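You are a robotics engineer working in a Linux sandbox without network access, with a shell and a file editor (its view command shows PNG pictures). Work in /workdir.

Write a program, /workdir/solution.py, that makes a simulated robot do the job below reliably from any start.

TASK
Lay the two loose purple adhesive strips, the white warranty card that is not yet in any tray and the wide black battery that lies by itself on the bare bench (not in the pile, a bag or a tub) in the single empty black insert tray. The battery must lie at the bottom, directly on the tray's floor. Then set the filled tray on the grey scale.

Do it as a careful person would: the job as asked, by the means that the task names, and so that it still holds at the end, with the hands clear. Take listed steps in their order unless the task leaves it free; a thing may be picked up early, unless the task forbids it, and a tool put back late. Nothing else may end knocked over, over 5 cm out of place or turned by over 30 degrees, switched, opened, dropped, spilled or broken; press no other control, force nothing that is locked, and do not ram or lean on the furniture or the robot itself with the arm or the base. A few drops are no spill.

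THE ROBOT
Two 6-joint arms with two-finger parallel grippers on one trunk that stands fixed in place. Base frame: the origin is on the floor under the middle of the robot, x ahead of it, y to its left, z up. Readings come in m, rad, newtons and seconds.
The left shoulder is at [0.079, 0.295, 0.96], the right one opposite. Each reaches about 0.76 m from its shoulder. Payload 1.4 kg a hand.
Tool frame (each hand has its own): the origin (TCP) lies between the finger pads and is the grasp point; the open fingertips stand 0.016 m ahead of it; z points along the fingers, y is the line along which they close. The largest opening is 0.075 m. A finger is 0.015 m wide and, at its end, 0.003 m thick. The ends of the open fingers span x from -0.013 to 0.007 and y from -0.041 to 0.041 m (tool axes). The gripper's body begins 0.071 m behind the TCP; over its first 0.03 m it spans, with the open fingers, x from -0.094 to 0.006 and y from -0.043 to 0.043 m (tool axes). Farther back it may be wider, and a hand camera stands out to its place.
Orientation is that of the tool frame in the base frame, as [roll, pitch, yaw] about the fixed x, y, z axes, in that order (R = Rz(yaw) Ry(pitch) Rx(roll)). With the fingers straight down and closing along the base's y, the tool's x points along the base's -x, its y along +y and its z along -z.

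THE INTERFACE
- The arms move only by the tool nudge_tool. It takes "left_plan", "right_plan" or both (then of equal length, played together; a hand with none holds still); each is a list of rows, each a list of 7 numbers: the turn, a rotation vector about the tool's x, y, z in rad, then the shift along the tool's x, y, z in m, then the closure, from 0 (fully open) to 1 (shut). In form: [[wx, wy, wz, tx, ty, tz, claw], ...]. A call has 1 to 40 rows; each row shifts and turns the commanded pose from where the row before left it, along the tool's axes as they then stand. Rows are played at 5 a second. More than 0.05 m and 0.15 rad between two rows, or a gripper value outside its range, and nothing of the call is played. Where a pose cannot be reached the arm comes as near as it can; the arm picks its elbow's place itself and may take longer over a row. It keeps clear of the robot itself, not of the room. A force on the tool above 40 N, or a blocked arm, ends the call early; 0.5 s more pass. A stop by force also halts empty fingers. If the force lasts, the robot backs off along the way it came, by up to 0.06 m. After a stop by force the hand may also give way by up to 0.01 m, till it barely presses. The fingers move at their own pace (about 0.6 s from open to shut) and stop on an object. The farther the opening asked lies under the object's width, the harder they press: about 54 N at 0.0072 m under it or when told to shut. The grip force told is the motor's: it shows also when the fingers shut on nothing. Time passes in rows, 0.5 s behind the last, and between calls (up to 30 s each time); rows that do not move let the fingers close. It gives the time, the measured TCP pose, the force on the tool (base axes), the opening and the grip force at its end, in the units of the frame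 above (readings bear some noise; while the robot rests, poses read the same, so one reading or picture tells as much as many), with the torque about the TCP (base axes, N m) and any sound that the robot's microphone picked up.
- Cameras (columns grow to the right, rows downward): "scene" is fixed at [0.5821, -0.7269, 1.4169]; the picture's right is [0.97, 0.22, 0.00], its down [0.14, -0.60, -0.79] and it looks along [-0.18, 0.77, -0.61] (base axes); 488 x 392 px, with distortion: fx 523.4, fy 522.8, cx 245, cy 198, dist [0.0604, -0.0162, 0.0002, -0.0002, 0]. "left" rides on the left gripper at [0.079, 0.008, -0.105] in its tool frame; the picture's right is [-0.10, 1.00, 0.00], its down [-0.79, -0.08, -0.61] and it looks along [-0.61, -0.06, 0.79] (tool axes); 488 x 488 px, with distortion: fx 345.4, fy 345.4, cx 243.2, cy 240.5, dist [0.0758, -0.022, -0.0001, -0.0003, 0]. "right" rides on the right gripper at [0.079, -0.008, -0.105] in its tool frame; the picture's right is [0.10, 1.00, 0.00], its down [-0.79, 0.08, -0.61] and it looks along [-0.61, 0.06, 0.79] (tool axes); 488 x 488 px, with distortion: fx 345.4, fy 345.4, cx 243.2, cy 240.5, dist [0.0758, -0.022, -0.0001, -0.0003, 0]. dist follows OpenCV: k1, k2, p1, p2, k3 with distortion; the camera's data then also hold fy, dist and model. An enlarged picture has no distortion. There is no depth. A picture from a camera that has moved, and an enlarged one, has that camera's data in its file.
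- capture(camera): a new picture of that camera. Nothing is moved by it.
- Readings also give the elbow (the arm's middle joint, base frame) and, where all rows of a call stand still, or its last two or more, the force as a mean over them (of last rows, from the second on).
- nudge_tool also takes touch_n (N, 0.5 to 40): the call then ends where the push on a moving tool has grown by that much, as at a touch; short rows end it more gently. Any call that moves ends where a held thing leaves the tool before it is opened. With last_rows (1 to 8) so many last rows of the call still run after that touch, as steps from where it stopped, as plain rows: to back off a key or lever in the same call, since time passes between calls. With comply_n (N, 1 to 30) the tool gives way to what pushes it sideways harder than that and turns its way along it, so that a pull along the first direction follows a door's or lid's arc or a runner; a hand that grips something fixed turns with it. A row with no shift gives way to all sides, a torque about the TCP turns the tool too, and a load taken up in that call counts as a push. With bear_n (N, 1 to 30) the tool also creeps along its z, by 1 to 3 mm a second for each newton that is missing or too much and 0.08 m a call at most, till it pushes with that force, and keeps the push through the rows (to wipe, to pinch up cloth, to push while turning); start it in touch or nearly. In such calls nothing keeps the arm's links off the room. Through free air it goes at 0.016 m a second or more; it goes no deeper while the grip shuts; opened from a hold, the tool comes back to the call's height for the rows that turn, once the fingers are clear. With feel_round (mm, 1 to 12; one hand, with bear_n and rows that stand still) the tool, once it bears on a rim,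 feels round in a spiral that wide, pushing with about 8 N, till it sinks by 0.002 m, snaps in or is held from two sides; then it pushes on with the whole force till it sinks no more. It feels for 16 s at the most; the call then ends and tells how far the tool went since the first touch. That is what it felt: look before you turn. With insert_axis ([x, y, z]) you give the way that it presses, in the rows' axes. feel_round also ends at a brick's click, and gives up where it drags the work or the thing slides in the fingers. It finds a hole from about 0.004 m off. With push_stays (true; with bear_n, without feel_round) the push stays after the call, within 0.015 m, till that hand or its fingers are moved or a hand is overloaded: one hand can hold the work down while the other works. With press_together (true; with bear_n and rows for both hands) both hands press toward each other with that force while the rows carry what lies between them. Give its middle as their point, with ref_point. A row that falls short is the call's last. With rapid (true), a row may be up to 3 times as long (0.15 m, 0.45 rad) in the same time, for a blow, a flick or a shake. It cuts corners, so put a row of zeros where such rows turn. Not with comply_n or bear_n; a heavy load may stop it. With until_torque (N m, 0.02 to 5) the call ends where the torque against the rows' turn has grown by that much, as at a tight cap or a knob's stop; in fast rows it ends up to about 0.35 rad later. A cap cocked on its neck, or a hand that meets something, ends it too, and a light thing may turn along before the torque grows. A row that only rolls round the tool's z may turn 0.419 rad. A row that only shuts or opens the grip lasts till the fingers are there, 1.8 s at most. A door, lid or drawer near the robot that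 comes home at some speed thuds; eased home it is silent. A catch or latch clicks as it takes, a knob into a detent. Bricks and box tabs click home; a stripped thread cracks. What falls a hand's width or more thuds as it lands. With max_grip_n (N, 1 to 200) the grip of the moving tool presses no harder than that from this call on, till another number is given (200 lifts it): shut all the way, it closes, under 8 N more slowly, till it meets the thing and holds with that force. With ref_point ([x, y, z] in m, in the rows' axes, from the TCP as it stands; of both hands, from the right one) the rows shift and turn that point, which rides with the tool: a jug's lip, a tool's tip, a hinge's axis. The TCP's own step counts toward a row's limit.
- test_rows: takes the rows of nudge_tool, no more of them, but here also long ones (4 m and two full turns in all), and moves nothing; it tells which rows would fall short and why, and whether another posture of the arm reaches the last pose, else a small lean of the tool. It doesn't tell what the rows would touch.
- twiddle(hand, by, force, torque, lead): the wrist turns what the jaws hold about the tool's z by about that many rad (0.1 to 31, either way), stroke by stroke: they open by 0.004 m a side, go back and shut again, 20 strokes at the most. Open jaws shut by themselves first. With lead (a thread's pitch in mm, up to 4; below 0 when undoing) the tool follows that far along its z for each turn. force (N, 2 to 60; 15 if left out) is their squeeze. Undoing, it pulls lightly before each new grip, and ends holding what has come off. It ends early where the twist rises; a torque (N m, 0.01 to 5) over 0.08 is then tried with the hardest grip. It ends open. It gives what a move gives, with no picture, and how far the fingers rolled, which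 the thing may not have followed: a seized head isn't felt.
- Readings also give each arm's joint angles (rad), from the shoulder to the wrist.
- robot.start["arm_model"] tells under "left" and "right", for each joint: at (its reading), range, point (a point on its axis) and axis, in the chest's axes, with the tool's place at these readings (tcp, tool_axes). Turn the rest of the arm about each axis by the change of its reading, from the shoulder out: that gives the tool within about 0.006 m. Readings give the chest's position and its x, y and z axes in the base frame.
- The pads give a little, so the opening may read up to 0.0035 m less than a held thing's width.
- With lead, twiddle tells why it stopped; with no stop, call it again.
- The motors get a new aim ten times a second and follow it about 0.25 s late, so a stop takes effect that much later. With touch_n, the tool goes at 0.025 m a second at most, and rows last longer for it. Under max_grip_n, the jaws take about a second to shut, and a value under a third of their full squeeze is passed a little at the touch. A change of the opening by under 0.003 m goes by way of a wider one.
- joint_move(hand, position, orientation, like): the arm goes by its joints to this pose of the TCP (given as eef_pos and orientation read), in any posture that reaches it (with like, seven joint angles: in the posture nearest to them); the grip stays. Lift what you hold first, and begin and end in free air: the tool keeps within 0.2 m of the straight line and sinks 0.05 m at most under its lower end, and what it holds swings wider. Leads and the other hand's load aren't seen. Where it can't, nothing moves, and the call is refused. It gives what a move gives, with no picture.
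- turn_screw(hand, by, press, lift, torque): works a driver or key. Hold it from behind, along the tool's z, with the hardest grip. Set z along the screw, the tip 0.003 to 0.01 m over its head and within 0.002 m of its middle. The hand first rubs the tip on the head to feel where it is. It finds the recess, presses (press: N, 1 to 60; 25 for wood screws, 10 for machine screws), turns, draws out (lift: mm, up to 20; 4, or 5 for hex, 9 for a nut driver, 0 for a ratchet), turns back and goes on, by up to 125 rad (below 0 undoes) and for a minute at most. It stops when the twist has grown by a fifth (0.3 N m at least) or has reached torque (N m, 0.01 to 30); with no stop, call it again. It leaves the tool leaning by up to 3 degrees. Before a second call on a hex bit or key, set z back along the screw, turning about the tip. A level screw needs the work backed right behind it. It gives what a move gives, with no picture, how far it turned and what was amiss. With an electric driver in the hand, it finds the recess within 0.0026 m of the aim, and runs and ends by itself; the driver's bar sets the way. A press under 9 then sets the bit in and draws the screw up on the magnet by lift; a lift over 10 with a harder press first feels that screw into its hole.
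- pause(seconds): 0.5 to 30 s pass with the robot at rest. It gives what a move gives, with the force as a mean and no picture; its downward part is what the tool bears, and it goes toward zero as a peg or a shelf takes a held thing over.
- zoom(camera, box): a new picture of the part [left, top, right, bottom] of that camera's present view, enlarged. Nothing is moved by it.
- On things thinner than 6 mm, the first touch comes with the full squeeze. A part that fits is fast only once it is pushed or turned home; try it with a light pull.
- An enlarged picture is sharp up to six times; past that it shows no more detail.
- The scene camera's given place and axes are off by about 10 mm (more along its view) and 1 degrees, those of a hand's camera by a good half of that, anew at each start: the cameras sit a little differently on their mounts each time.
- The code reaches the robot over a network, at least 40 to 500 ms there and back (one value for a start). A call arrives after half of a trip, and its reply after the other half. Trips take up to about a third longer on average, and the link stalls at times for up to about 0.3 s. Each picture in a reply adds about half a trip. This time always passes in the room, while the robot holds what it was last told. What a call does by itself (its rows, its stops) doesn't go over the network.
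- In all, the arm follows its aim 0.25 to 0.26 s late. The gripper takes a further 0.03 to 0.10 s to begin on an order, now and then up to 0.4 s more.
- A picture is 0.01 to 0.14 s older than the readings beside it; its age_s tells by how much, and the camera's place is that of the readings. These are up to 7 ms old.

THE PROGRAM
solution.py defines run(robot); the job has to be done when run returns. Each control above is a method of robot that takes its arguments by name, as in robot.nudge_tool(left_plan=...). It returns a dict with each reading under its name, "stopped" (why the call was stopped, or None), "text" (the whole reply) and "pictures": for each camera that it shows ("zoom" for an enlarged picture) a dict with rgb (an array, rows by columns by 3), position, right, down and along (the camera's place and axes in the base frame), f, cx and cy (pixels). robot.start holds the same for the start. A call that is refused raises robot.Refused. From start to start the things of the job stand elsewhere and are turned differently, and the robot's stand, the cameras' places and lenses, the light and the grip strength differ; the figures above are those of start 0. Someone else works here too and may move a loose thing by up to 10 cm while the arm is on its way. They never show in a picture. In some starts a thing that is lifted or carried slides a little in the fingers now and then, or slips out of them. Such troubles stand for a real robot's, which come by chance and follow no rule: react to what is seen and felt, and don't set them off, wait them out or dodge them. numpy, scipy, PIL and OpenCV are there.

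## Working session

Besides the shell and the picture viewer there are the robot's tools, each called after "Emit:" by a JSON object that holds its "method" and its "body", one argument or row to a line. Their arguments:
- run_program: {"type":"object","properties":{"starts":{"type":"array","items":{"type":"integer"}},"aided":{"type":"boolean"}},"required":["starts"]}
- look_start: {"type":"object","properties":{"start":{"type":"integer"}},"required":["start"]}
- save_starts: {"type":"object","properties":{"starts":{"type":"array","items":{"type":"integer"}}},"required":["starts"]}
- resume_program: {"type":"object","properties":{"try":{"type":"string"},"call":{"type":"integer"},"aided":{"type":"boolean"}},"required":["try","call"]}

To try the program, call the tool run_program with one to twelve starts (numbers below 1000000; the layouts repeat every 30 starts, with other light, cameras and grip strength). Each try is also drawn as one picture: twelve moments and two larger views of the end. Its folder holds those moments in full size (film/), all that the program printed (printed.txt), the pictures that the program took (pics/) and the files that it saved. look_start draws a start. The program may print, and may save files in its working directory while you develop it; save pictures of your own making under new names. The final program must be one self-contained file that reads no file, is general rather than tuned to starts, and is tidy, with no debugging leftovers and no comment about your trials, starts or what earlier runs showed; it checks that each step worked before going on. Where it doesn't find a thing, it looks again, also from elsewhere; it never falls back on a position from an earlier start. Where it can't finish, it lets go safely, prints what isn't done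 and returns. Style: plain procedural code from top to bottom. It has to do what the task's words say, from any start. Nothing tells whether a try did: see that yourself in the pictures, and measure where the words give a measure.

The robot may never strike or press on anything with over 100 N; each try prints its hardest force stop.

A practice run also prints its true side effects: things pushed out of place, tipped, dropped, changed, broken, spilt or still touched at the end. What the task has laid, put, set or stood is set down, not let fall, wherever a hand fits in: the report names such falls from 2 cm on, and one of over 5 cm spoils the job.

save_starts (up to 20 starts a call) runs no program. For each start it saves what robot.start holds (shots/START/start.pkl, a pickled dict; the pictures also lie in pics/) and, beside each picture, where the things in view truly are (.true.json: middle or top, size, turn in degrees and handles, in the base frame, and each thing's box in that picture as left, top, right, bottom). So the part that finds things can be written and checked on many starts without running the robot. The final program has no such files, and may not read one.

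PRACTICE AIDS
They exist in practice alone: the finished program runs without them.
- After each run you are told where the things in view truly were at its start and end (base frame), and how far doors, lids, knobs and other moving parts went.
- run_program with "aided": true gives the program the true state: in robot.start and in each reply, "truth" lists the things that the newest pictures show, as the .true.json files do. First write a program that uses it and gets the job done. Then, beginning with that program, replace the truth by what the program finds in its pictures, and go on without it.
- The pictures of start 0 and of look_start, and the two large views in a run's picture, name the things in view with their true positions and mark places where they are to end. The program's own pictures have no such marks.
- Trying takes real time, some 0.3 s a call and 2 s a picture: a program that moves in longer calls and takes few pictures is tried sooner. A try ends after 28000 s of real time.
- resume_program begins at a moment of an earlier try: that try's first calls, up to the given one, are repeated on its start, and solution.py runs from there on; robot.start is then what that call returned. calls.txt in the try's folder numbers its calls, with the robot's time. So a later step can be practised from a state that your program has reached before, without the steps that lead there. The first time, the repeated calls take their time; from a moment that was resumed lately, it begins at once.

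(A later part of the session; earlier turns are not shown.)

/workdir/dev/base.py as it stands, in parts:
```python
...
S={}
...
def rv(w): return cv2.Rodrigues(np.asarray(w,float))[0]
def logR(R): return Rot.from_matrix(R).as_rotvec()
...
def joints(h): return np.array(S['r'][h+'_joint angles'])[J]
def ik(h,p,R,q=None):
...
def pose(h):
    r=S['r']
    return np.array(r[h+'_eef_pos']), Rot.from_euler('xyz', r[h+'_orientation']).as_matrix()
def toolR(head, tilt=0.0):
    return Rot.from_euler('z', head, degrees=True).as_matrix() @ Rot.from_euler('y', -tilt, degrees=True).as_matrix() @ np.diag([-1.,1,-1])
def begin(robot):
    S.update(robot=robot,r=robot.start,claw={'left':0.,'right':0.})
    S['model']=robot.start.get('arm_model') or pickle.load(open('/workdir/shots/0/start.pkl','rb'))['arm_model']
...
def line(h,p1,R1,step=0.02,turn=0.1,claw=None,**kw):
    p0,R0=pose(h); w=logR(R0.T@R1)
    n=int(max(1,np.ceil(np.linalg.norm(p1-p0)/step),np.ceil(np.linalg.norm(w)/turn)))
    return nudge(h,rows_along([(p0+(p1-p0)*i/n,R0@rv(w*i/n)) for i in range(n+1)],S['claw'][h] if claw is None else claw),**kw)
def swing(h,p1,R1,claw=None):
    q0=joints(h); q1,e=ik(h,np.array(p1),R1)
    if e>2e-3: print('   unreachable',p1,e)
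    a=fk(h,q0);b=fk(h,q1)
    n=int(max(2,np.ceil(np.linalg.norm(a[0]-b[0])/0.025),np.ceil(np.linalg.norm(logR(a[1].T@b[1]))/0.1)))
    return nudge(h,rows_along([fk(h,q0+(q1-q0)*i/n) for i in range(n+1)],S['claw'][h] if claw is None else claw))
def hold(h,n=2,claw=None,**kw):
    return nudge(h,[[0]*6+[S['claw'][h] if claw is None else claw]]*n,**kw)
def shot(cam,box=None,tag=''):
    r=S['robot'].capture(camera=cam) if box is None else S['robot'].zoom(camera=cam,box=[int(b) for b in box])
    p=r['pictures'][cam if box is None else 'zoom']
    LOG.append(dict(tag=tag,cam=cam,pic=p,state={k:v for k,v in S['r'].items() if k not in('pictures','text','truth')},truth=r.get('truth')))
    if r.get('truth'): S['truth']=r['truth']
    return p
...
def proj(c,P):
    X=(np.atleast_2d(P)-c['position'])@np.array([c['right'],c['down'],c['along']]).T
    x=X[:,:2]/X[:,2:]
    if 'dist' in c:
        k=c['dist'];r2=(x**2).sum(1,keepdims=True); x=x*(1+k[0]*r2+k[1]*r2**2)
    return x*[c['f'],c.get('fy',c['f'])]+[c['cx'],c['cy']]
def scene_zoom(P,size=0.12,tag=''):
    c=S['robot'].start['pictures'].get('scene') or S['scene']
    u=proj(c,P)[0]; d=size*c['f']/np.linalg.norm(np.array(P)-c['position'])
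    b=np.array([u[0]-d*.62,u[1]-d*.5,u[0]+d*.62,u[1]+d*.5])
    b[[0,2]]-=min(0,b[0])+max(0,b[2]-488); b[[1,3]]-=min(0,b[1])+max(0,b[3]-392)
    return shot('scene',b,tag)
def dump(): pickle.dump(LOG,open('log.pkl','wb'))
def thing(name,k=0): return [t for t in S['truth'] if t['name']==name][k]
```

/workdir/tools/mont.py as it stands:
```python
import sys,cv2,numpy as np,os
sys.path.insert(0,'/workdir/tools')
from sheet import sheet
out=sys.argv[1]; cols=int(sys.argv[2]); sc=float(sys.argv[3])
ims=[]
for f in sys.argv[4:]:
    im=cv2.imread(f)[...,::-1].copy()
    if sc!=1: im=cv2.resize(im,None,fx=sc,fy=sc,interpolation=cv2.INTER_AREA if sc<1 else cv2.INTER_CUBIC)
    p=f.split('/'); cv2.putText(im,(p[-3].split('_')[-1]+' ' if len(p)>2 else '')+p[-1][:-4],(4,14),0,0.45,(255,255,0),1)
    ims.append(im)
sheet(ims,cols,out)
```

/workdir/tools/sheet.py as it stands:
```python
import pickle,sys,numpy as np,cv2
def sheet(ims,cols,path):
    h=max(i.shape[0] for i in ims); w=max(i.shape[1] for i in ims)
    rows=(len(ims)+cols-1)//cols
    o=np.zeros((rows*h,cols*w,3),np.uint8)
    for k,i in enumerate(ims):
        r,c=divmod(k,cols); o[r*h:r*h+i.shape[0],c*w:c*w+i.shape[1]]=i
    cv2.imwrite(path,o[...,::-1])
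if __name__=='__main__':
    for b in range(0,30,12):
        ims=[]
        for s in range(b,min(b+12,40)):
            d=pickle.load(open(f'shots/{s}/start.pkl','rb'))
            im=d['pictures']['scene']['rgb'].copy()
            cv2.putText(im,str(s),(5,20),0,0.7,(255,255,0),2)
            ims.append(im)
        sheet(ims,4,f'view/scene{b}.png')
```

```bash
cd /workdir; head -27 runs/005_start6/printed.txt | cut -c1-170; python3 tools/mont.py view/a.png 4 0.9 $(ls runs/005_start6/pics/*.png | tail -16)
```

```text
go0 t=2.8 p=[0.3634 0.1745 0.9282] F=[-0.7, 0.7, -0.4] M=[0.03, 0.0, 0.03] open=0.075 g=0.2 err=[-1.6  1.5  1.2] [-0.2058  0.0014 -0.791 ]
  hold t=4.1 p=[0.3634 0.1745 0.9282] F=[-3.2, 1.3, -0.3] M=[0.0, 0.03, 0.06] open=0.075 g=0.0 err=[-1.6  1.5  1.2] [-0.2058  0.0014 -0.791 ]
go1 t=6.5 p=[0.4149 0.196  0.9035] F=[0.4, -0.7, 1.9] M=[0.05, 0.05, -0.02] open=0.075 g=0.1 err=[ 2.9 -2.   3.5] [ 0.2265 -0.4854  1.3828]
  hold t=7.8 p=[0.4149 0.1961 0.9034] F=[0.4, -0.2, 0.9] M=[0.06, 0.05, -0.03] open=0.075 g=0.1 err=[ 2.9 -1.9  3.4] [ 0.1586 -0.4862  1.3825]
go2 t=10.0 p=[0.4521 0.1971 0.8284] F=[0.3, -2.0, 2.0] M=[0.07, 0.04, 0.09] open=0.075 g=0.1 err=[ 0.1 -0.9 -1.6] [-0.2921 -0.0109 -0.7493]
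  hold t=11.3 p=[0.4521 0.1974 0.8284] F=[0.6, -1.3, 1.6] M=[0.04, 0.06, 0.06] open=0.075 g=0.0 err=[ 0.1 -0.6 -1.6] [-0.2921 -0.0109 -0.7493]
  fix t=12.4 p=[0.4514 0.1975 0.8288] F=[-2.6, 0.9, -0.7] M=[0.01, -0.07, 0.01] open=0.075 g=0.0 err=[-0.6 -0.5 -1.2] [ 0.2976 -0.0117 -0.0851]
  fix t=13.4 p=[0.4516 0.1983 0.8288] F=[-0.4, -1.2, 0.5] M=[-0.04, 0.0, 0.0] open=0.075 g=0.1 err=[-0.4  0.3 -1.2] [ 0.0112  0.1031 -0.0852]
  fix t=14.6 p=[0.4507 0.1978 0.8286] F=[-3.8, -0.2, -0.3] M=[-0.01, 0.0, -0.01] open=0.075 g=0.0 err=[-1.3 -0.2 -1.4] [0.098  0.3323 0.0253]
go3 t=18.3 p=[0.4545 0.1972 0.8145] F=[-2.5, 0.5, 1.0] M=[-0.01, 0.0, -0.11] open=0.075 g=0.1 err=[ 2.5 -0.8  4.5] [ 0.6497 -0.4101  0.5808]
  hold t=19.5 p=[0.4545 0.1975 0.8145] F=[-0.9, 1.0, 2.0] M=[0.01, 0.03, 0.01] open=0.075 g=0.1 err=[ 2.5 -0.5  4.5] [ 0.6497 -0.4101  0.5808]
go4 t=23.5 p=[0.4961 0.1484 0.8176] F=[0.1, -0.7, 1.8] M=[0.08, 0.13, 0.1] open=0.075 g=0.1 err=[-1.9  3.4 -2.4] [-0.5476  0.7802 -0.5999]
  hold t=24.8 p=[0.4959 0.1479 0.8176] F=[-1.3, 0.1, 0.7] M=[0.07, 0.05, 0.05] open=0.075 g=0.2 err=[-2.1  2.9 -2.4] [-0.491   0.78   -0.5003]
  fix t=25.8 p=[0.4971 0.1456 0.8191] F=[-2.9, 1.7, 0.6] M=[0.02, 0.06, 0.01] open=0.075 g=0.1 err=[-0.9  0.6 -0.9] [-0.1107  0.2059 -0.3514]
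  fix t=26.9 p=[0.4988 0.1441 0.8203] F=[-7.9, 2.7, 1.3] M=[0.01, 0.04, -0.01] open=0.075 g=0.1 err=[ 0.8 -0.9  0.3] [ 0.2041 -0.1947  0.1949]
  fix t=28.0 p=[0.4991 0.1446 0.8204] F=[-0.2, 0.1, 0.5] M=[0.03, 0.05, 0.06] open=0.075 g=0.0 err=[ 1.1 -0.4  0.4] [ 0.0503 -0.3095  0.145 ]
go5 t=30.3 p=[0.5122 0.1372 0.8226] F=[-0.5, 0.7, -1.4] M=[-0.03, 0.01, -0.09] open=0.075 g=0.0 err=[-1.8  0.2 -7.4] [ 0.7713  0.9083 -0.1007]
  hold t=31.5 p=[0.5122 0.1371 0.8229] F=[1.7, -0.5, -1.7] M=[0.01, 0.05, -0.04] open=0.075 g=0.1 err=[-1.8  0.1 -7.1] [ 0.8936  0.909  -0.0067]
go6 t=34.3 p=[0.4146 0.1964 0.8615] F=[5.7, -1.3, -0.2] M=[-0.06, -0.06, 0.07] open=0.075 g=0.1 err=[ 2.6 -1.6  1.5] [-0.7013 -0.7689 -0.5191]
  hold t=35.6 p=[0.4146 0.1964 0.8614] F=[5.1, -1.8, -0.5] M=[-0.02, -0.01, 0.01] open=0.075 g=0.1 err=[ 2.6 -1.6  1.4] [-0.7116 -0.7686 -0.5754]
go7 t=37.9 p=[0.361  0.1726 0.9252] F=[-3.4, 1.7, -1.9] M=[-0.1, -0.04, -0.09] open=0.075 g=0.1 err=[-4.  -0.4 -1.8] [0.0176 0.8023 0.8131]
  hold t=39.2 p=[0.3611 0.1725 0.9253] F=[0.1, 1.3, -1.3] M=[-0.03, -0.03, -0.01] open=0.075 g=0.1 err=[-3.9 -0.5 -1.7] [0.0291 0.6878 0.8131]
go8 t=42.2 p=[0.4206 0.0091 0.8705] F=[2.9, -1.5, 1.8] M=[0.13, 0.02, -0.01] open=0.075 g=0.0 err=[5.6 0.1 8.5] [-0.8013 -0.9974  0.0517]
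  hold t=43.5 p=[0.4205 0.0091 0.8703] F=[0.2, -0.8, 1.6] M=[0.07, 0.03, -0.02] open=0.075 g=0.0 err=[5.5 0.1 8.3] [-0.8013 -0.9974  0.0517]
go9 t=46.2 p=[0.3214 0.1108 0.8234] F=[-2.6, 1.4, -0.2] M=[-0.13, -0.04, 0.02] open=0.075 g=0.1 err=[-3.6 -2.2 -3.6] [ 0.4654  0.7174 -0.1616]
  hold t=47.5 p=[0.3213 0.1109 0.8235] F=[-0.1, -0.9, -0.5] M=[-0.03, -0.02, 0.03] open=0.075 g=0.1 err=[-3.7 -2.1 -3.5] [ 0.4654  0.7174 -0.1616]
y+2 t=49.0 p=[0.3226 0.1127 0.8235] F=[-0.5, -1.1, -1.2] M=[-0.02, -0.03, 0.04] open=0.075 g=0.0 err=[-2.4 -0.3 -3.5] [ 0.3508  0.7176 -0.1608]
```

View /workdir/view/a.png

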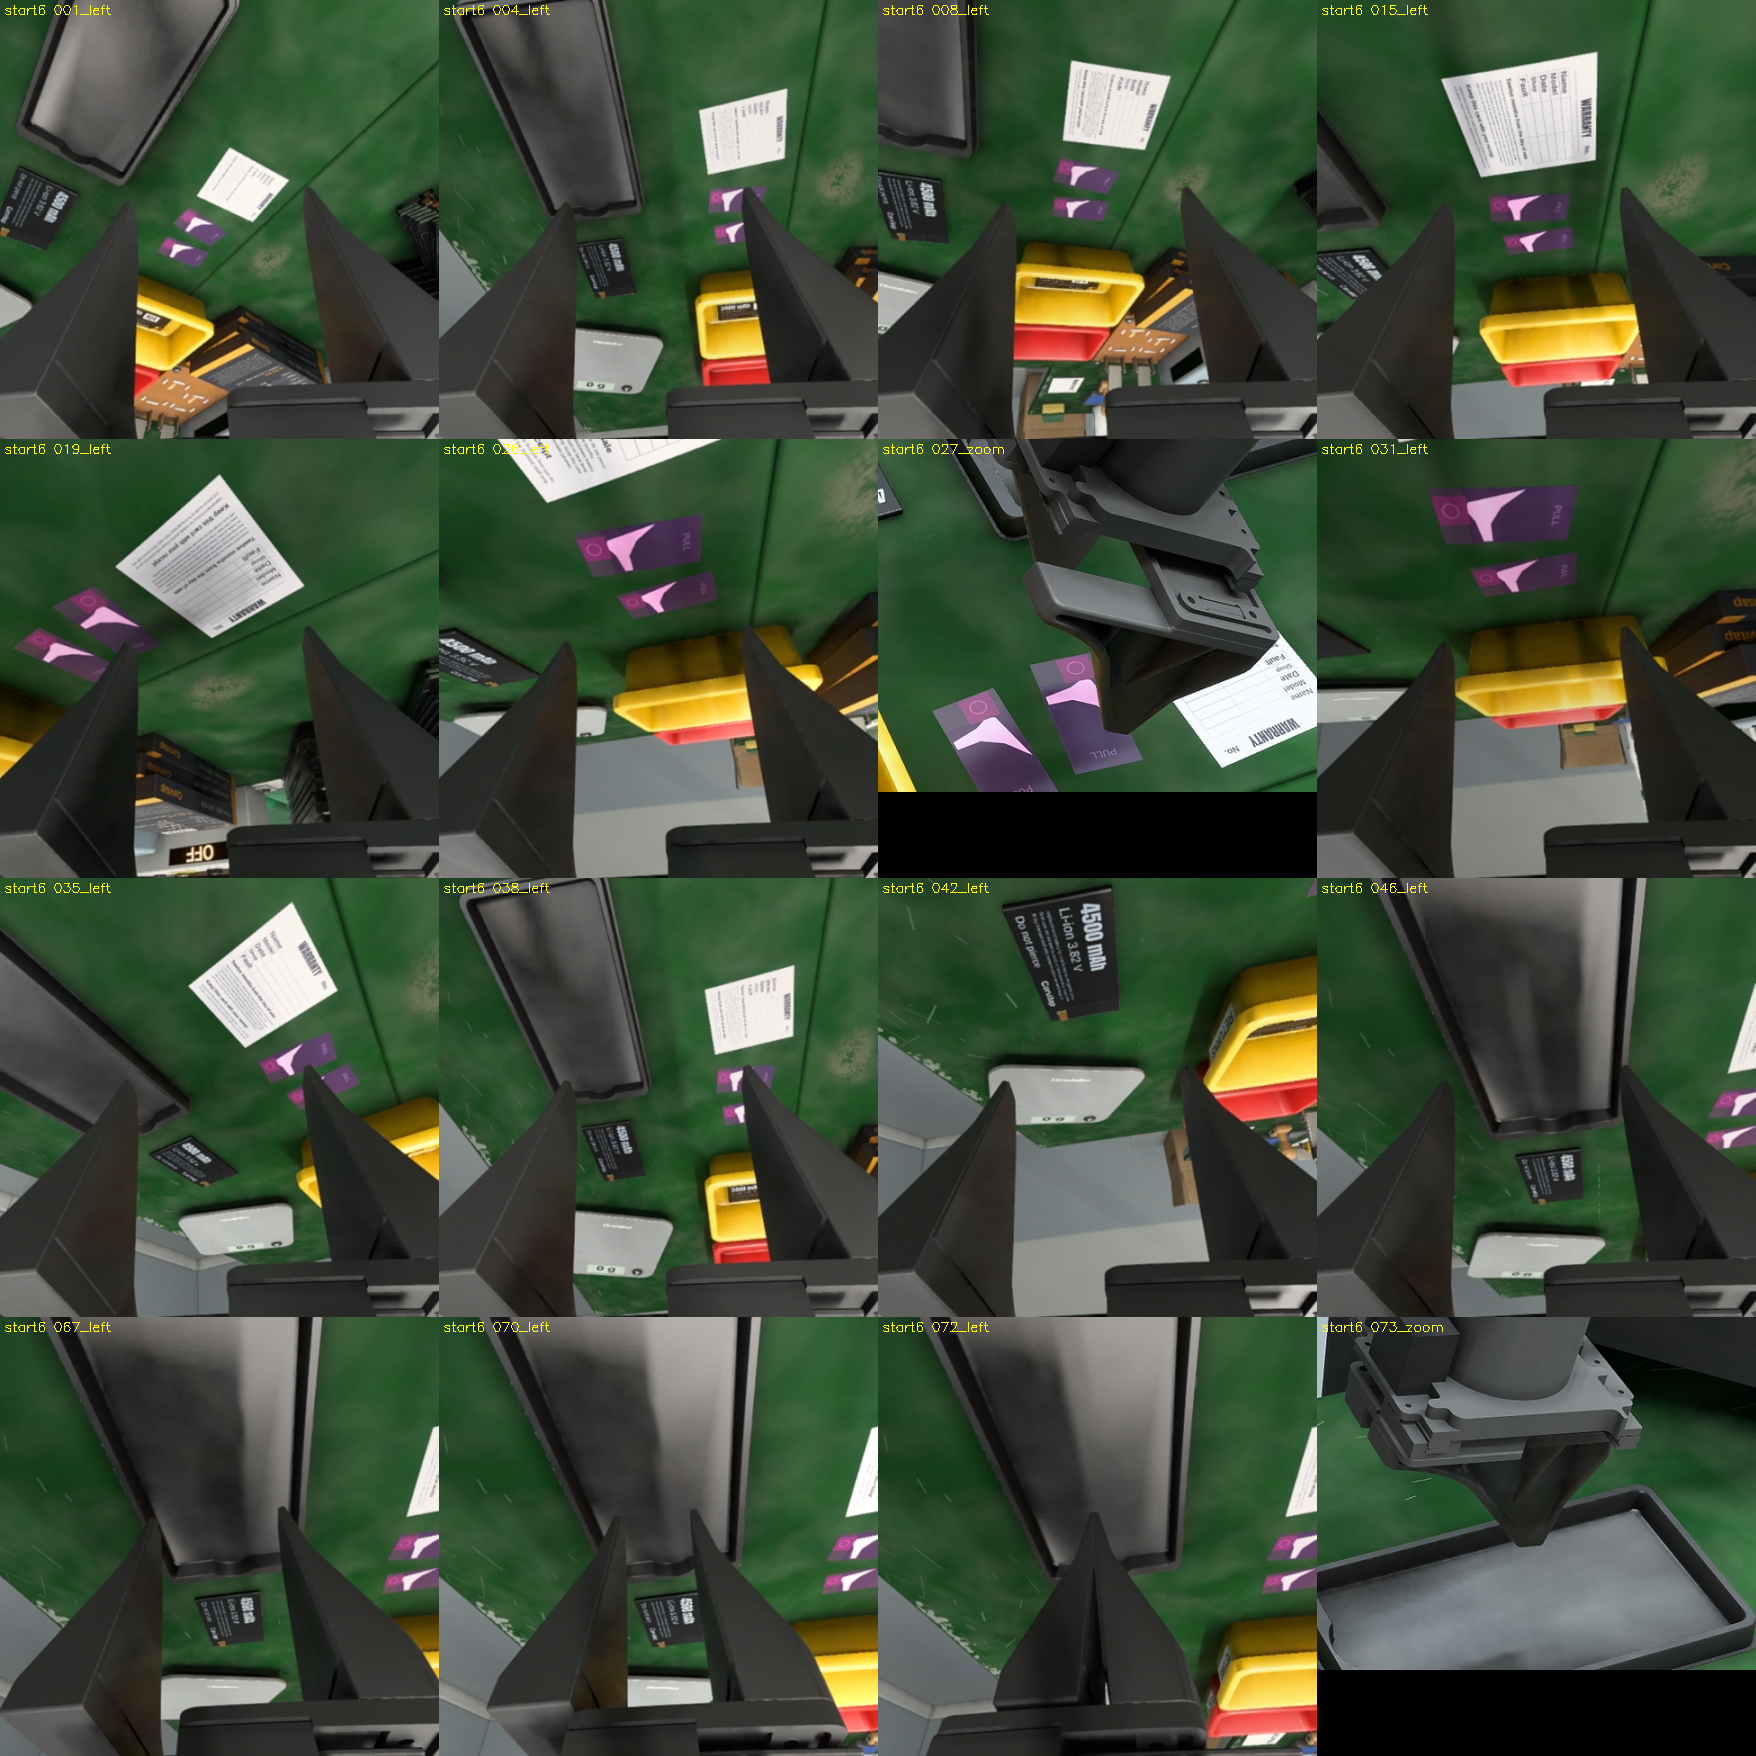

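```bash
cd /workdir; cat > dev/vis0.py <<'E'
def greenness(rgb):
    f=rgb.astype(np.float32)
    return (f[...,1]-np.maximum(f[...,0],f[...,2]))/(f[...,1]+20)
def unproj(c,uv):
    x=(np.atleast_2d(uv)-[c['cx'],c['cy']])/[c['f'],c.get('fy',c['f'])]
    if 'dist' in c:
        k=c['dist'];d=x
        for _ in range(6):
            r2=(x**2).sum(1,keepdims=True); x=d/(1+k[0]*r2+k[1]*r2**2)
    return np.c_[x,np.ones(len(x))]
def axes(c): return np.array([c['right'],c['down'],c['along']]).T
def moved(c,w,t,about=None):
    about=c['position'] if about is None else about
    R=rv(w); A=R@axes(c)
    return dict(c,position=about+R@(c['position']-about)+t,right=A[:,0],down=A[:,1],along=A[:,2])
def sample(im,uv):
    uv=uv.astype(np.float32)
    return cv2.remap(im,uv[...,0],uv[...,1],cv2.INTER_LINEAR,borderMode=cv2.BORDER_CONSTANT,borderValue=(np.nan,)*4)
def true_edges(truth,c):
    E=[]
    for t in truth:
        if 'own_corners' in t: q=np.array(t['own_corners'])[:,:2]; z0=z1=0.76; m=0.1
        elif t['name'] in('wide battery','insert tray'):
            a=np.radians(t['yaw']);u=np.array([np.cos(a),np.sin(a)]);v=np.array([-u[1],u[0]])
            q=np.array([t['centre'][:2]+i*u*t['size'][0]/2+j*v*t['size'][1]/2 for i,j in((-1,-1),(1,-1),(1,1),(-1,1))]); z0,z1=0.76,0.76+t['size'][2]; m=0.12
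        else: continue
        ce=q.mean(0)
        for a,b in zip(q,np.roll(q,-1,0)):
            n=np.array([b[1]-a[1],a[0]-b[0]]);n/=np.linalg.norm(n)
            if n@(a-ce)<0:n=-n
            z=z0 if n@(c['position'][:2]-a)>0 else z1
            if t['name']=='insert tray' and z==z0: continue
            k=int(np.linalg.norm(b-a)/0.004)
            for s in np.linspace(m,1-m,k): E.append([*(a+s*(b-a)),z,*n,0])
    return np.array(E)
def find_edges(c,E,reach):
    P,N=E[:,:3],E[:,3:]
    T=np.cross(N,[0,0,1.])
    front=(P-c['position'])@c['along']>0.03
    u=proj(c,P);t=proj(c,P+T*1e-3)-u;t/=np.linalg.norm(t,axis=1,keepdims=True)
    n=np.c_[t[:,1],-t[:,0]]; n*=np.sign(((proj(c,P+N*1e-3)-u)*n).sum(1))[:,None]
    s=np.arange(-reach-4,reach+4.01,0.5)
    im=c['rgb'].astype(np.float32)
    prof=np.mean([sample(im,u[:,None]+s[None,:,None]*n[:,None]+k*t[:,None]) for k in(-1,0,1)],0)
    g=greenness(prof); g=np.nan_to_num(np.clip(g,0,0.25),nan=0)
    bad=np.isnan(prof).any((1,2))
    step=np.array([g[:,i+2:i+8].mean(1)-g[:,i-7:i-1].mean(1) for i in range(8,len(s)-8)]).T
    k=np.argmax(step-0.0005*np.abs(s[8:-8]),1); ok=front&~bad&(step.max(1)>0.1); k+=8
    out=np.zeros(len(E))
    for i in np.where(ok)[0]:
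        w=prof[i,k[i]-8:k[i]+9]; a=w[:3].mean(0);b=w[-3:].mean(0); d=b-a
        x=np.clip((w-a)@d/(d@d),0,1)
        out[i]=s[k[i]]+0.5*(8.5-x.sum())
    return ok,u+out[:,None]*n,n
def true_cam(c,truth,start=None):
    c=c if start is None else start
    for reach in(22,12,6,3,3):
        E=true_edges(truth,c); ok,m,n=find_edges(c,E,reach)
        if ok.sum()<15: return None,0,0
        f=lambda x:np.r_[((proj(moved(c,x[:3],x[3:]),E[ok,:3])-m[ok])*n[ok]).sum(1),x[:3]/0.05,x[3:]/0.01]
        x=least_squares(f,np.zeros(6),loss='cauchy',f_scale=max(1,reach/5),x_scale=[1,1,1,.2,.2,.2]).x
        r=f(x)[:-6]; c=moved(c,x[:3],x[3:])
    return c,np.median(np.abs(r)),ok.sum()
E
cat > tools/cal1.py <<'E'
import sys
exec(open('/workdir/dev/base.py').read());exec(open('/workdir/dev/vis0.py').read())
for run in sys.argv[1:]:
    L=pickle.load(open(f'{run}/log.pkl','rb')); truth=L[0]['truth']; print(run)
    for e in L:
        if e['cam']=='scene':continue
        c=e['pic'];h=e['cam']; S['r']=e['state']; p,R=pose(h)
        best=None
        for w in [(0,0,0),(0,.05,0),(0,-.05,0),(.05,0,0),(-.05,0,0)]:
            c2,r,n=true_cam(c,truth,moved(c,R@w,np.zeros(3),p))
            if c2 is not None and (best is None or n/(r+.3)>best[2]/(best[1]+.3)): best=(c2,r,n)
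        if best is None: continue
        c2,r,n=best
        D=axes(c2)@axes(c).T; tcp=c2['position']+D@(p-c['position'])
        print(f"{e['tag']:6} n={n} r={r:.2f} rot(tool)",np.round(np.degrees(R.T@logR(D)),2),'tcp(tool)',np.round(R.T@(tcp-p)*1000,1),'base',np.round((tcp-p)*1000,1),'q',np.round(joints(h),2))
E
python3 tools/cal1.py runs/005_start6 runs/005_start24
```

```text
runs/005_start6
start  n=302 r=0.63 rot(tool) [-1.08  1.23  2.92] tcp(tool) [-4.6  3.2 -0.5] base [4.6 3.2 0.6] q [0.34 0.33 1.62 1.19 1.58 0.34]
go0    n=259 r=0.33 rot(tool) [0.05 0.48 2.81] tcp(tool) [-2.2  7.7  3.8] base [ 6.9  4.  -3.8] q [ 0.44  0.39  1.57  1.19  1.57 -0.33]
go1    n=216 r=0.32 rot(tool) [-0.65  0.09  2.87] tcp(tool) [-1.   2.7  6.5] base [ 3.   1.7 -6.2] q [ 0.29  0.4   1.63  0.93  1.56 -0.08]
go2    n=184 r=0.34 rot(tool) [-0.3  -0.34  2.75] tcp(tool) [0.6 2.7 7.9] base [ 2.8  1.1 -7.8] q [ 0.26  0.56  1.7   0.64  1.46 -0.43]
go3    n=135 r=0.13 rot(tool) [-0.71 -1.1   3.11] tcp(tool) [2.3 1.2 6.9] base [-0.7  1.  -7.3] q [0.25 0.59 1.72 0.6  1.71 0.58]
go4    n=151 r=0.29 rot(tool) [-1.49 -0.13  2.68] tcp(tool) [1.2 2.3 7.1] base [ 3.4 -0.5 -6.7] q [ 0.28  0.62  1.69  0.38  1.29 -0.52]
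go5    n=106 r=0.37 rot(tool) [-1.67  0.03  2.46] tcp(tool) [2.  2.8 6.9] base [ 3.4  0.5 -6.9] q [ 0.29  0.62  1.72  0.25  1.32 -0.36]
go6    n=250 r=0.66 rot(tool) [0.03 0.4  2.54] tcp(tool) [0.5 5.  5.4] base [ 4.9  1.3 -5.3] q [ 0.31  0.44  1.75  0.83  1.43 -0.89]
go7    n=264 r=0.37 rot(tool) [-0.    0.32  2.85] tcp(tool) [-2.3  7.5  4. ] base [ 7.   3.6 -4. ] q [ 0.45  0.39  1.57  1.19  1.57 -0.35]
go8    n=77 r=0.16 rot(tool) [-2.57 -2.54  3.34] tcp(tool) [7.7 1.6 2.4] base [-2.6  5.  -6. ] q [ 0.67  0.49  1.71  0.41  1.52 -0.1 ]
go9    n=226 r=0.64 rot(tool) [-0.19  0.67  3.14] tcp(tool) [0.8 3.2 0.3] base [ 1.7  2.8 -0.4] q [ 0.63  0.37  2.02  0.59  1.54 -0.15]
claw   n=239 r=0.59 rot(tool) [-0.46  0.64  2.89] tcp(tool) [1.4 5.  0.3] base [ 2.6  4.5 -0.6] q [ 0.63  0.38  2.02  0.58  1.54 -0.16]
claw   n=225 r=0.62 rot(tool) [-0.    0.69  2.73] tcp(tool) [-0.4  5.6  0.8] base [ 4.3  3.5 -0.7] q [ 0.63  0.38  2.02  0.58  1.54 -0.16]
claw   n=165 r=0.41 rot(tool) [ 1.24 -0.33  2.77] tcp(tool) [-0.8  6.1  0.8] base [ 4.9  3.7 -0.7] q [ 0.62  0.38  2.02  0.58  1.54 -0.16]
runs/005_start24
start  n=293 r=0.50 rot(tool) [-0.13  2.57  2.93] tcp(tool) [ -2.7   8.1 -19.1] base [ 2.7  8.2 19.1] q [0.49 0.18 1.66 1.3  1.56 0.49]
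go0    n=261 r=0.33 rot(tool) [1.37 0.58 2.65] tcp(tool) [ 2.3  7.2 -6.4] base [3.5 6.7 6.4] q [ 0.48  0.58  1.27  1.28  1.57 -0.3 ]
go1    n=234 r=0.34 rot(tool) [0.72 1.23 2.41] tcp(tool) [ 1.9  4.4 -5. ] base [-1.   5.   4.7] q [ 0.34  0.59  1.36  1.01  1.57 -0.02]
go2    n=204 r=0.34 rot(tool) [1.4  0.71 2.63] tcp(tool) [ 3.9  4.8 -3.8] base [-0.6  6.7  2.7] q [ 0.31  0.72  1.43  0.75  1.47 -0.38]
go3    n=137 r=0.22 rot(tool) [-0.45  0.24  2.82] tcp(tool) [ 4.2  3.9 -4.3] base [-6.2  2.   3. ] q [0.31 0.75 1.46 0.72 1.72 0.63]
go4    n=165 r=0.42 rot(tool) [0.54 0.28 2.04] tcp(tool) [ 5.6  5.2 -2.3] base [ 0.2  8.  -0.8] q [ 0.34  0.78  1.42  0.48  1.31 -0.48]
go5    n=113 r=0.34 rot(tool) [0.3  0.19 2.07] tcp(tool) [ 6.7  5.1 -1.3] base [-1.4  8.  -2.7] q [ 0.35  0.76  1.46  0.35  1.36 -0.31]
go6    n=250 r=0.51 rot(tool) [ 1.89 -0.04  2.29] tcp(tool) [ 5.8  6.4 -4.3] base [3.8 8.3 3.2] q [ 0.37  0.6   1.5   0.92  1.44 -0.84]
go7    n=257 r=0.35 rot(tool) [1.51 0.59 2.5 ] tcp(tool) [ 2.7  9.3 -5.8] base [4.7 8.4 5.9] q [ 0.48  0.58  1.28  1.28  1.57 -0.32]
go8    n=81 r=0.21 rot(tool) [-0.61 -1.73  2.96] tcp(tool) [13.   6.3 -5.8] base [-5.5 14.4 -1.8] q [ 0.69  0.66  1.41  0.52  1.53 -0.09]
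go9    n=222 r=0.50 rot(tool) [1.23 1.4  2.92] tcp(tool) [ 7.   7.6 -9.9] base [-0.5 11.3  8.7] q [ 0.65  0.56  1.76  0.67  1.54 -0.14]
claw   n=239 r=0.57 rot(tool) [1.18 1.4  2.72] tcp(tool) [ 7.4  9.  -9.9] base [ 0.2 12.6  8.6] q [ 0.65  0.56  1.76  0.67  1.54 -0.14]
claw   n=235 r=0.51 rot(tool) [1.1  1.35 2.66] tcp(tool) [  7.8   9.  -10.2] base [-0.1 12.9  8.9] q [ 0.65  0.56  1.76  0.67  1.54 -0.14]
claw   n=164 r=0.33 rot(tool) [3.94 0.23 2.08] tcp(tool) [ 1.1 12.1 -7.7] base [ 7.  10.2  7.4] q [ 0.64  0.56  1.76  0.67  1.54 -0.14]
```

```bash
cd /workdir; python3 - <<'E'
import sys
exec(open('/workdir/dev/base.py').read());exec(open('/workdir/dev/vis0.py').read())
sys.path.insert(0,'tools');from sheet import sheet
ims=[]
for run in ('runs/005_start6','runs/005_start24'):
    L=pickle.load(open(f'{run}/log.pkl','rb'))
    for k in (2,):
        e=L[k];c=e['pic'];S['r']=e['state'];p,R=pose('left')
        im=cv2.resize((255*(c['rgb']/255.)**0.6).astype(np.uint8),None,fx=5,fy=5,interpolation=cv2.INTER_CUBIC)
        for sy in(-1,1):
            for x,y,z in [(0.007,0.0375,0.016),(0.007,0.041,0.016),(-0.013,0.0375,0.016),(0,0.0375,0),(0,0.0375,0.016)]:
                u=proj(c,p+R@[x,sy*y,z])[0]; cv2.circle(im,(int(u[0]*5+2),int(u[1]*5+2)),3,(255,0,0) if x>0 else (0,0,255),-1)
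        ims.append(im[170*5:290*5,100*5:400*5])
sheet(ims,1,'view/a.png')
E
```

```text
(no output)
```

View /workdir/view/a.png

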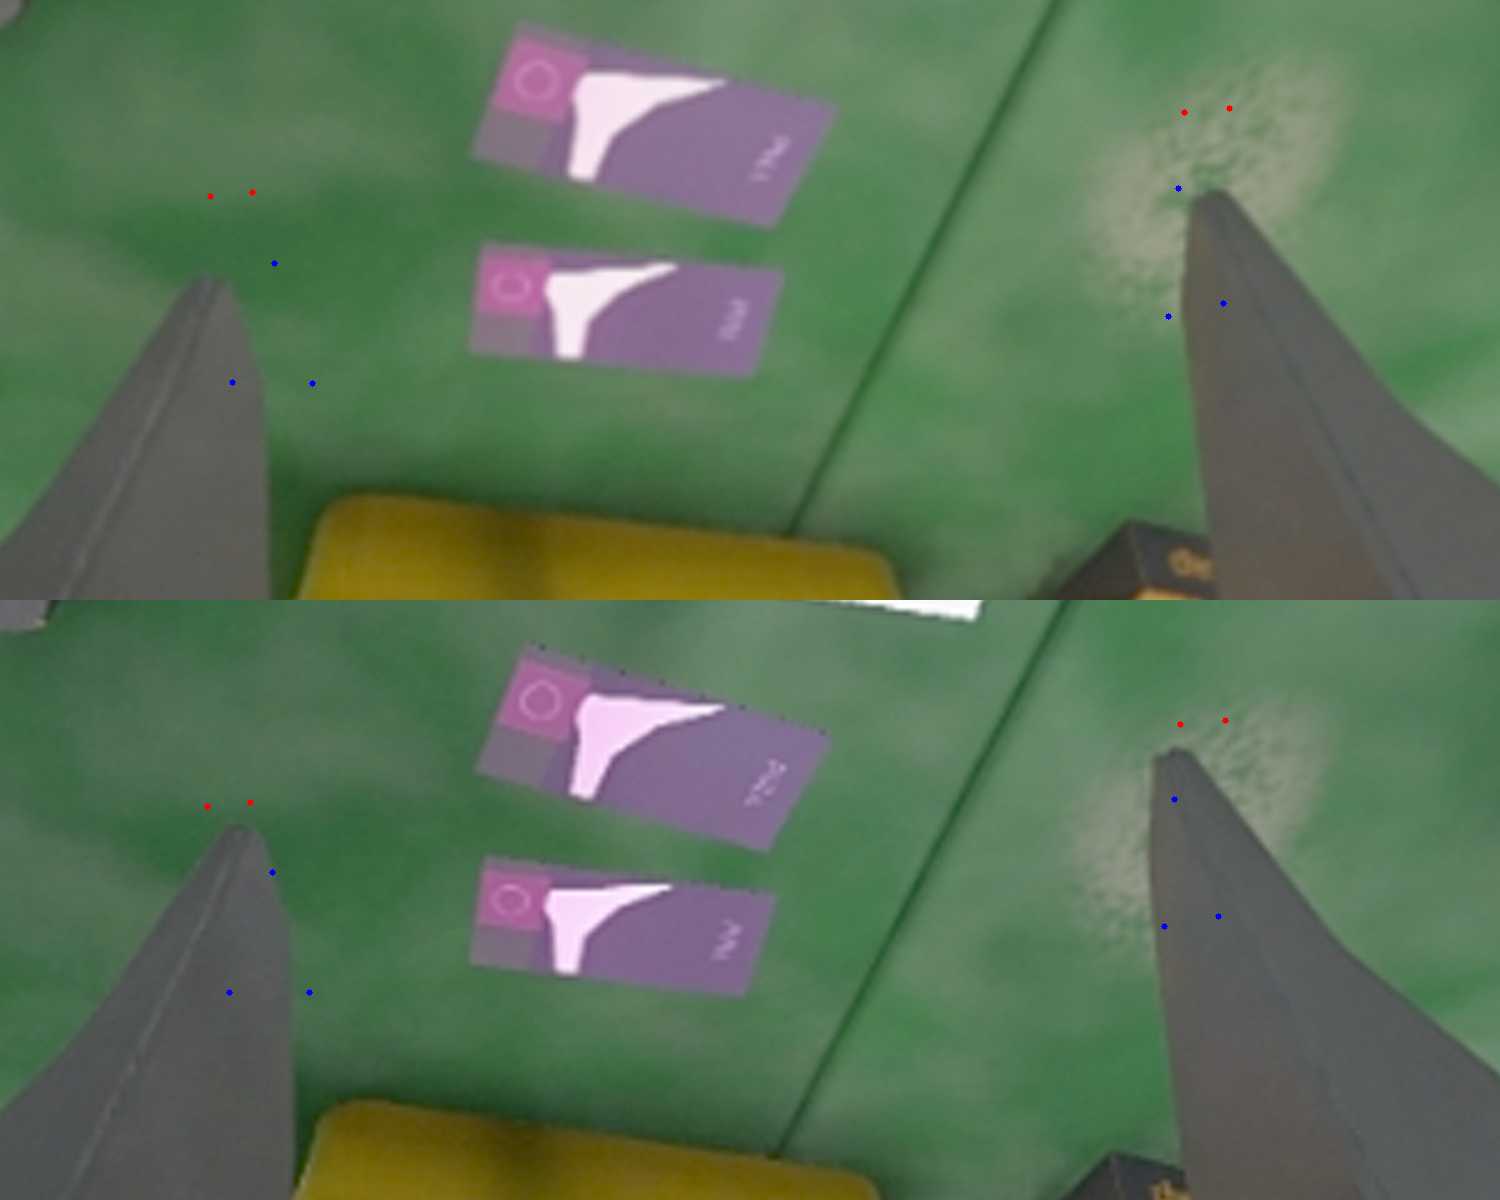

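```bash
cd /workdir; cat >> dev/vis0.py <<'E'
def find_tip(g,u):
    """topmost point of the non-green wedge near u"""
    x0,y0=int(u[0])-40,int(u[1])-35
    w=cv2.resize(cv2.GaussianBlur(g[y0:y0+90,x0:x0+80],(0,0),0.7),None,fx=4,fy=4,interpolation=cv2.INTER_LINEAR)
    fin=np.percentile(w[-40:],20); bg=np.median(w[:60])
    if bg-fin<0.12: return None
    n,lab,st,_=cv2.connectedComponentsWithStats(cv2.morphologyEx((w<fin+0.4*(bg-fin)).astype(np.uint8),cv2.MORPH_OPEN,np.ones((5,5))))
    k=np.argmax(np.bincount(lab[-1],minlength=n)[1:])+1
    ys,xs=np.nonzero(lab==k); top=ys.min()
    if top<8 or np.ptp(xs[ys<top+16])>60: return None
    return np.array([x0+(xs[ys<top+12].mean()+.5)/4-.5,y0+top/4-.5])
E
python3 - <<'E'
import sys
exec(open('/workdir/dev/base.py').read());exec(open('/workdir/dev/vis0.py').read())
out=[]
for s in range(40):
  for h in('left','right'):
    d=pickle.load(open(f'shots/{s}/start.pkl','rb'));S['r']=d;p,R=pose(h);c=d['pictures'][h]
    g=greenness(c['rgb'])
    T=[find_tip(g,proj(c,p+R@[0.002,sy*0.039,0.016])[0]) for sy in(-1,1)]
    mount=R.T@(c['position']-p)
    if s<8:print(s,h,mount,c['f'],c['cx'],c['cy'],c['dist'][:2])
    if any(t is None for t in T): continue
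    D=unproj(c,np.array(T))@axes(c).T@R
    sep=d[h+'_opening']+0.003
    f=lambda x:np.r_[x[3]*D[0]+mount-(x[:3]+rv(x[5]*D.mean(0))@[0,-sep/2,0]),x[4]*D[1]+mount-(x[:3]+rv(x[5]*D.mean(0))@[0,sep/2,0])]
    x=least_squares(f,[0,0,0.016,.14,.14,0]).x
    out.append([*x[:3]*1000,np.degrees(x[5])]); print('   ',s,h,np.round(out[-1],1))
print(np.median(out,0),np.mean(out,0),np.std(out,0))
E
```

```text
0 left [ 0.0796  0.008  -0.1031] 345.4 243.2 240.5 [ 0.0758 -0.022 ]
    0 left [11.5 -4.9  1.8 -0.9]
0 right [ 0.0792 -0.0085 -0.105 ] 345.4 243.2 240.5 [ 0.0758 -0.022 ]
1 left [ 0.0796  0.0081 -0.1031] 345.4 243.2 240.5 [ 0.0758 -0.022 ]
1 right [ 0.0791 -0.0086 -0.1053] 345.4 243.2 240.5 [ 0.0758 -0.022 ]
2 left [ 0.0791  0.007  -0.1035] 345.4 243.2 240.5 [ 0.0758 -0.022 ]
2 right [ 0.0792 -0.0071 -0.1051] 345.4 243.2 240.5 [ 0.0758 -0.022 ]
3 left [ 0.0798  0.0078 -0.1036] 345.4 243.2 240.5 [ 0.0758 -0.022 ]
3 right [ 0.0789 -0.0082 -0.1048] 345.4 243.2 240.5 [ 0.0758 -0.022 ]
4 left [ 0.0788  0.008  -0.1038] 345.4 243.2 240.5 [ 0.0758 -0.022 ]
4 right [ 0.08   -0.0075 -0.1049] 345.4 243.2 240.5 [ 0.0758 -0.022 ]
5 left [ 0.0795  0.0081 -0.1037] 345.4 243.2 240.5 [ 0.0758 -0.022 ]
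    5 left [-3.3  6.1 23.2  0. ]
5 right [ 0.0794 -0.0078 -0.1047] 345.4 243.2 240.5 [ 0.0758 -0.022 ]
6 left [ 0.0789  0.0077 -0.1035] 345.4 243.2 240.5 [ 0.0758 -0.022 ]
    6 left [ 4.2 -1.   7.9 -0.3]
6 right [ 0.0793 -0.0073 -0.1049] 345.4 243.2 240.5 [ 0.0758 -0.022 ]
7 left [ 0.08    0.008  -0.1031] 345.4 243.2 240.5 [ 0.0758 -0.022 ]
    7 left [ 6.9  2.1 14.   0.2]
7 right [ 0.0787 -0.0086 -0.1049] 345.4 243.2 240.5 [ 0.0758 -0.022 ]
    9 left [ -9.5   1.2  17.  -13.3]
    10 left [ 1.4  0.6 24.4  0.1]
    11 right [14.  -2.5  7.2  0.2]
    13 left [5.3 2.  6.4 0.1]
    15 left [15.9  1.2  4.2  0.3]
    16 left [ 7.7 -5.7 19.9 -0.7]
    19 left [ 0.4 -4.6 22.1 -0.8]
    23 right [ 1.6  1.6 26.5 -6.6]
    28 left [ -0.9   7.4  12.3 -18.6]
    32 left [ 7.6 -2.7 19.7 -0.2]
    37 left [  1.4   2.4   8.4 -15.1]
    39 left [ 5.1 -1.6 14.5  0.3]
[ 4.696   0.928  14.2236 -0.2315] [ 4.3261  0.1018 14.3505 -3.4562] [6.2494 3.5922 7.5396 6.143 ]
```

```bash
cd /workdir; cat >> dev/base.py <<'E'
import builtins
def print(*a):
    with open('out.txt','a') as f: builtins.print(*a,file=f)
E
cat > dev/aid.py <<'E'
TIP=np.array([0.003,0,0.016])
def calib_mount(h,pics):
    """offset of the seen fingertips from their nominal place (tool frame)"""
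    p,R=pose(h);c=pics[-1]
    g=np.max([cv2.GaussianBlur(greenness(k['rgb']),(0,0),0.6) for k in pics],0)
    T=[find_tip(g,proj(c,p+R@[0.003,sy*0.039,0.016])[0]) for sy in(-1,1)]
    mount=R.T@(c['position']-p)
    D=unproj(c,np.array(T))@axes(c).T@R; sep=0.078
    f=lambda x:np.r_[x[3]*D[0]+mount-(x[:3]+rv(x[5]*D.mean(0))@[0,-sep/2,0]),x[4]*D[1]+mount-(x[:3]+rv(x[5]*D.mean(0))@[0,sep/2,0])]
    x=least_squares(f,[0,0,0.016,.14,.14,0]).x
    S['mount'+h]=(x[:3]-TIP,rv(x[5]*D.mean(0))); print('mount',x[:3]*1000,np.degrees(x[5]))
def true_tool(h,truth,tag=''):
    c=shot(h,tag=tag);p,R=pose(h); best=None
    D0,t0=S.get('corr'+h+'cam',(np.eye(3),np.zeros(3)))
    for w in [(0,0,0),(0,.04,0),(0,-.04,0),(.04,0,0),(-.04,0,0)]:
        c2,r,n=true_cam(c,truth,moved(moved(c,R@logR(D0),R@t0,p),R@w,np.zeros(3),p))
        if c2 is not None and (best is None or n/(r+.3)>best[2]/(best[1]+.3)): best=(c2,r,n)
    c2,r,n=best
    D=axes(c2)@axes(c).T; tcp=c2['position']+D@(p-c['position'])
    S['corr'+h+'cam']=(R.T@D@R,R.T@(tcp-p))
    off,Rm=S['mount'+h]
    tip=tcp+D@R@(TIP+off); Rt=D@R@Rm
    S['corr'+h]=(R.T@Rt,tip-(p+R@TIP))
    print(f'  true {tag}: n={n} r={r:.2f} rot',np.degrees(logR(R.T@Rt)),'tip off',S['corr'+h][1]*1000)
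    return tip,Rt
def reading_for(h,tip,R):
    D,t=S.get('corr'+h,(np.eye(3),np.zeros(3)))
    R=R@D.T
    return tip-t-R@TIP,R
def tip_now(h):
    D,t=S['corr'+h];p,R=pose(h)
    return p+R@TIP+t,R@D
def st(h,tag,tip,TR):
    a,B=tip_now(h); r=S['r']
    print(f"{tag} t={r['time_s']} dtip={(a-tip)*1000} rot={np.degrees(logR(TR.T@B))} F={r[h+'_contact_force']} M={r[h+'_moment']} open={r[h+'_opening']} g={r[h+'_grasp_force']}")
def sheet_frame(t):
    o=np.array(t['own_corners']); e=o[2]-o[1]+o[3]-o[0]
    return np.r_[o.mean(0)[:2],0.76],np.degrees(np.arctan2(e[1],e[0]))
def claw_of(w): return float(np.clip(1-w/0.075,0,1))
def tr(name):
    for t in S['truth']:
        if t['name']==name: print('   TRUTH',name,t.get('centre'),t.get('own_corners'),t.get('top_z'),t.get('lies_open'),t.get('tilt'),t.get('yaw'))
def min_tilt(h,tip,head,lo=0):
    for t in range(lo,50,3):
        if all(ik(h,tip+[0,0,z]-toolR(head,t)@TIP,toolR(head,t))[1]<1e-3 for z in(-0.02,0.04)): return t
    return 45
E
cat > dev/e2.py <<'E'
def pinch(h,name,c,head,w0,force,steps):
    truth=S['truth']
    tilt=min_tilt(h,c,head); TR=toolR(head,tilt); print('PINCH',name,'tilt',tilt)
    swing(h,*reading_for(h,c+[0,0,0.05],TR),claw=claw_of(w0)); true_tool(h,truth,'hover')
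    line(h,*reading_for(h,c+[0,0,0.02],TR)); true_tool(h,truth,'low')
    line(h,*reading_for(h,c+[0,0,0.01],TR)); st(h,'10',c,TR)
    line(h,*reading_for(h,c+[0,0,0.0],TR)); st(h,'0',c,TR)
    for i in range(2):
        line(h,*reading_for(h,c+[0,0,-0.008],TR)); st(h,'-8',c,TR)
    hold(h,5,bear_n=force); st(h,'bear',c,TR); print(S['r']['text'][-300:])
    shot(h,tag='down'); scene_zoom(c,0.1)
    for w in steps:
        hold(h,4,claw_of(w)); st(h,f'w{w}',c,TR); shot(h,tag=f'w{w}'); tr(name)
    scene_zoom(c,0.1)
    line(h,*reading_for(h,c+[0,0,0.06],TR),step=0.01); st(h,'up',c,TR)
    shot(h,tag='up'); scene_zoom(c+[0,0,0.04],0.1); tr(name)
def run(robot):
    begin(robot); S['truth']=robot.start['truth']; h='left'
    card,cy=sheet_frame(thing('warranty card'))
    pics=[robot.start['pictures'][h]]
    swing(h,card+[-0.04,0,0.14],toolR(-20,10)); pics.append(shot(h))
    swing(h,card+[-0.04,0.03,0.1],toolR(-40,0)); pics.append(shot(h))
    calib_mount(h,pics); true_tool(h,S['truth'])
    pinch(h,'warranty card',card,cy-90,0.05,6,[0.04,0.025,0.012])
    line(h,*reading_for(h,card+[0,0,0.003],toolR(cy-90,min_tilt(h,card,cy-90))),step=0.01)
    hold(h,4,claw_of(0.06)); shot(h); tr('warranty card')
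    p,R=pose(h); line(h,p+[0,0,0.06],R); shot(h); tr('warranty card')
    s,sy=sheet_frame(sorted([t for t in S['truth'] if t['name']=='adhesive strip'],key=lambda t:t['centre'][0])[0])
    pinch(h,'adhesive strip',s,sy-90,0.04,6,[0.03,0.015,0.0])
    dump()
E
cat dev/base.py dev/vis0.py dev/aid.py dev/e2.py > solution.py
```

```text
(no output)
```

Emit:
{"method": "run_program", "body": {
  "starts": [6],
  "aided": true
}}

```text
start 6: the program ran to its end; ended at 59 s after 52 calls; force stops 0; side effects: none; picture: runs/006_start6/film.png
truly, at the start (base frame, m): wide battery middle [0.445, -0.021, 0.762], turned -45.0 degrees; insert top [0.324, 0.115, 0.762], turned -45.0 degrees; adhesive strip middle [0.498, 0.145, 0.76], its own corners [[0.467, 0.139, 0.76], [0.486, 0.116, 0.76], [0.53, 0.151, 0.76], [0.511, 0.174, 0.76]], 100% lying open; adhesive strip middle [0.534, 0.117, 0.76], its own corners [[0.504, 0.106, 0.76], [0.527, 0.086, 0.76], [0.564, 0.128, 0.76], [0.541, 0.148, 0.76]], 100% lying open; warranty card middle [0.452, 0.198, 0.76], its own corners [[0.405, 0.191, 0.76], [0.454, 0.15, 0.76], [0.5, 0.205, 0.76], [0.451, 0.246, 0.76]], 100% lying open; insert tray middle [0.325, 0.113, 0.767], turned -45.0 degrees; check scale middle [0.542, -0.191, 0.769], turned 23.0 degrees; phone battery middle [0.531, 0.405, 0.821], turned -173.0 degrees; phone battery middle [0.532, 0.401, 0.807], turned -165.0 degrees; phone battery middle [0.533, 0.406, 0.816], turned -170.0 degrees; phone battery middle [0.533, 0.405, 0.812], turned -169.0 degrees; phone battery middle [0.536, 0.403, 0.803], turned -164.0 degrees; phone battery middle [0.535, 0.398, 0.794], turned -156.0 degrees; phone battery middle [0.536, 0.397, 0.789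], turned -157.0 degrees; phone battery middle [0.536, 0.403, 0.798], turned -163.0 degrees; phone battery middle [0.536, 0.395, 0.785], turned -157.0 degrees
truly, at the end (base frame, m): wide battery middle [0.445, -0.021, 0.762], turned -45.0 degrees; insert top [0.324, 0.115, 0.762], turned -45.0 degrees; adhesive strip middle [0.498, 0.146, 0.76], its own corners [[0.467, 0.14, 0.76], [0.486, 0.116, 0.76], [0.529, 0.151, 0.76], [0.511, 0.175, 0.76]], 100% lying open; adhesive strip middle [0.534, 0.117, 0.76], its own corners [[0.504, 0.106, 0.76], [0.527, 0.086, 0.76], [0.564, 0.128, 0.76], [0.541, 0.148, 0.76]], 100% lying open; warranty card middle [0.453, 0.198, 0.76], its own corners [[0.405, 0.191, 0.76], [0.454, 0.15, 0.76], [0.5, 0.205, 0.76], [0.451, 0.246, 0.76]], 100% lying open; insert tray middle [0.325, 0.113, 0.767], turned -45.0 degrees; check scale middle [0.542, -0.191, 0.769], turned 23.0 degrees; phone battery middle [0.61, 0.062, 0.765], turned 45.0 degrees; returns tub middle [0.626, 0.046, 0.785], turned -45.0 degrees; phone battery middle [0.642, 0.03, 0.765], turned 46.0 degrees; packed carton middle [0.763, 0.186, 0.791], turned -50.0 degrees; packed carton middle [0.764, 0.191, 0.77], turned -53.0 degrees; rejects tub middle [0.725, -0.053, 0.785], turned -45.0 degrees; check scale tare button middle [0.614, -0.229, 0.779], slid to -0.0 (shut 0.0, open 0.002)
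truly, parts that move: check scale tare button slides from 0 (shut) to 2 (open) mm: -0 at the start, -0 to -0 on the way, -0 at the end
```

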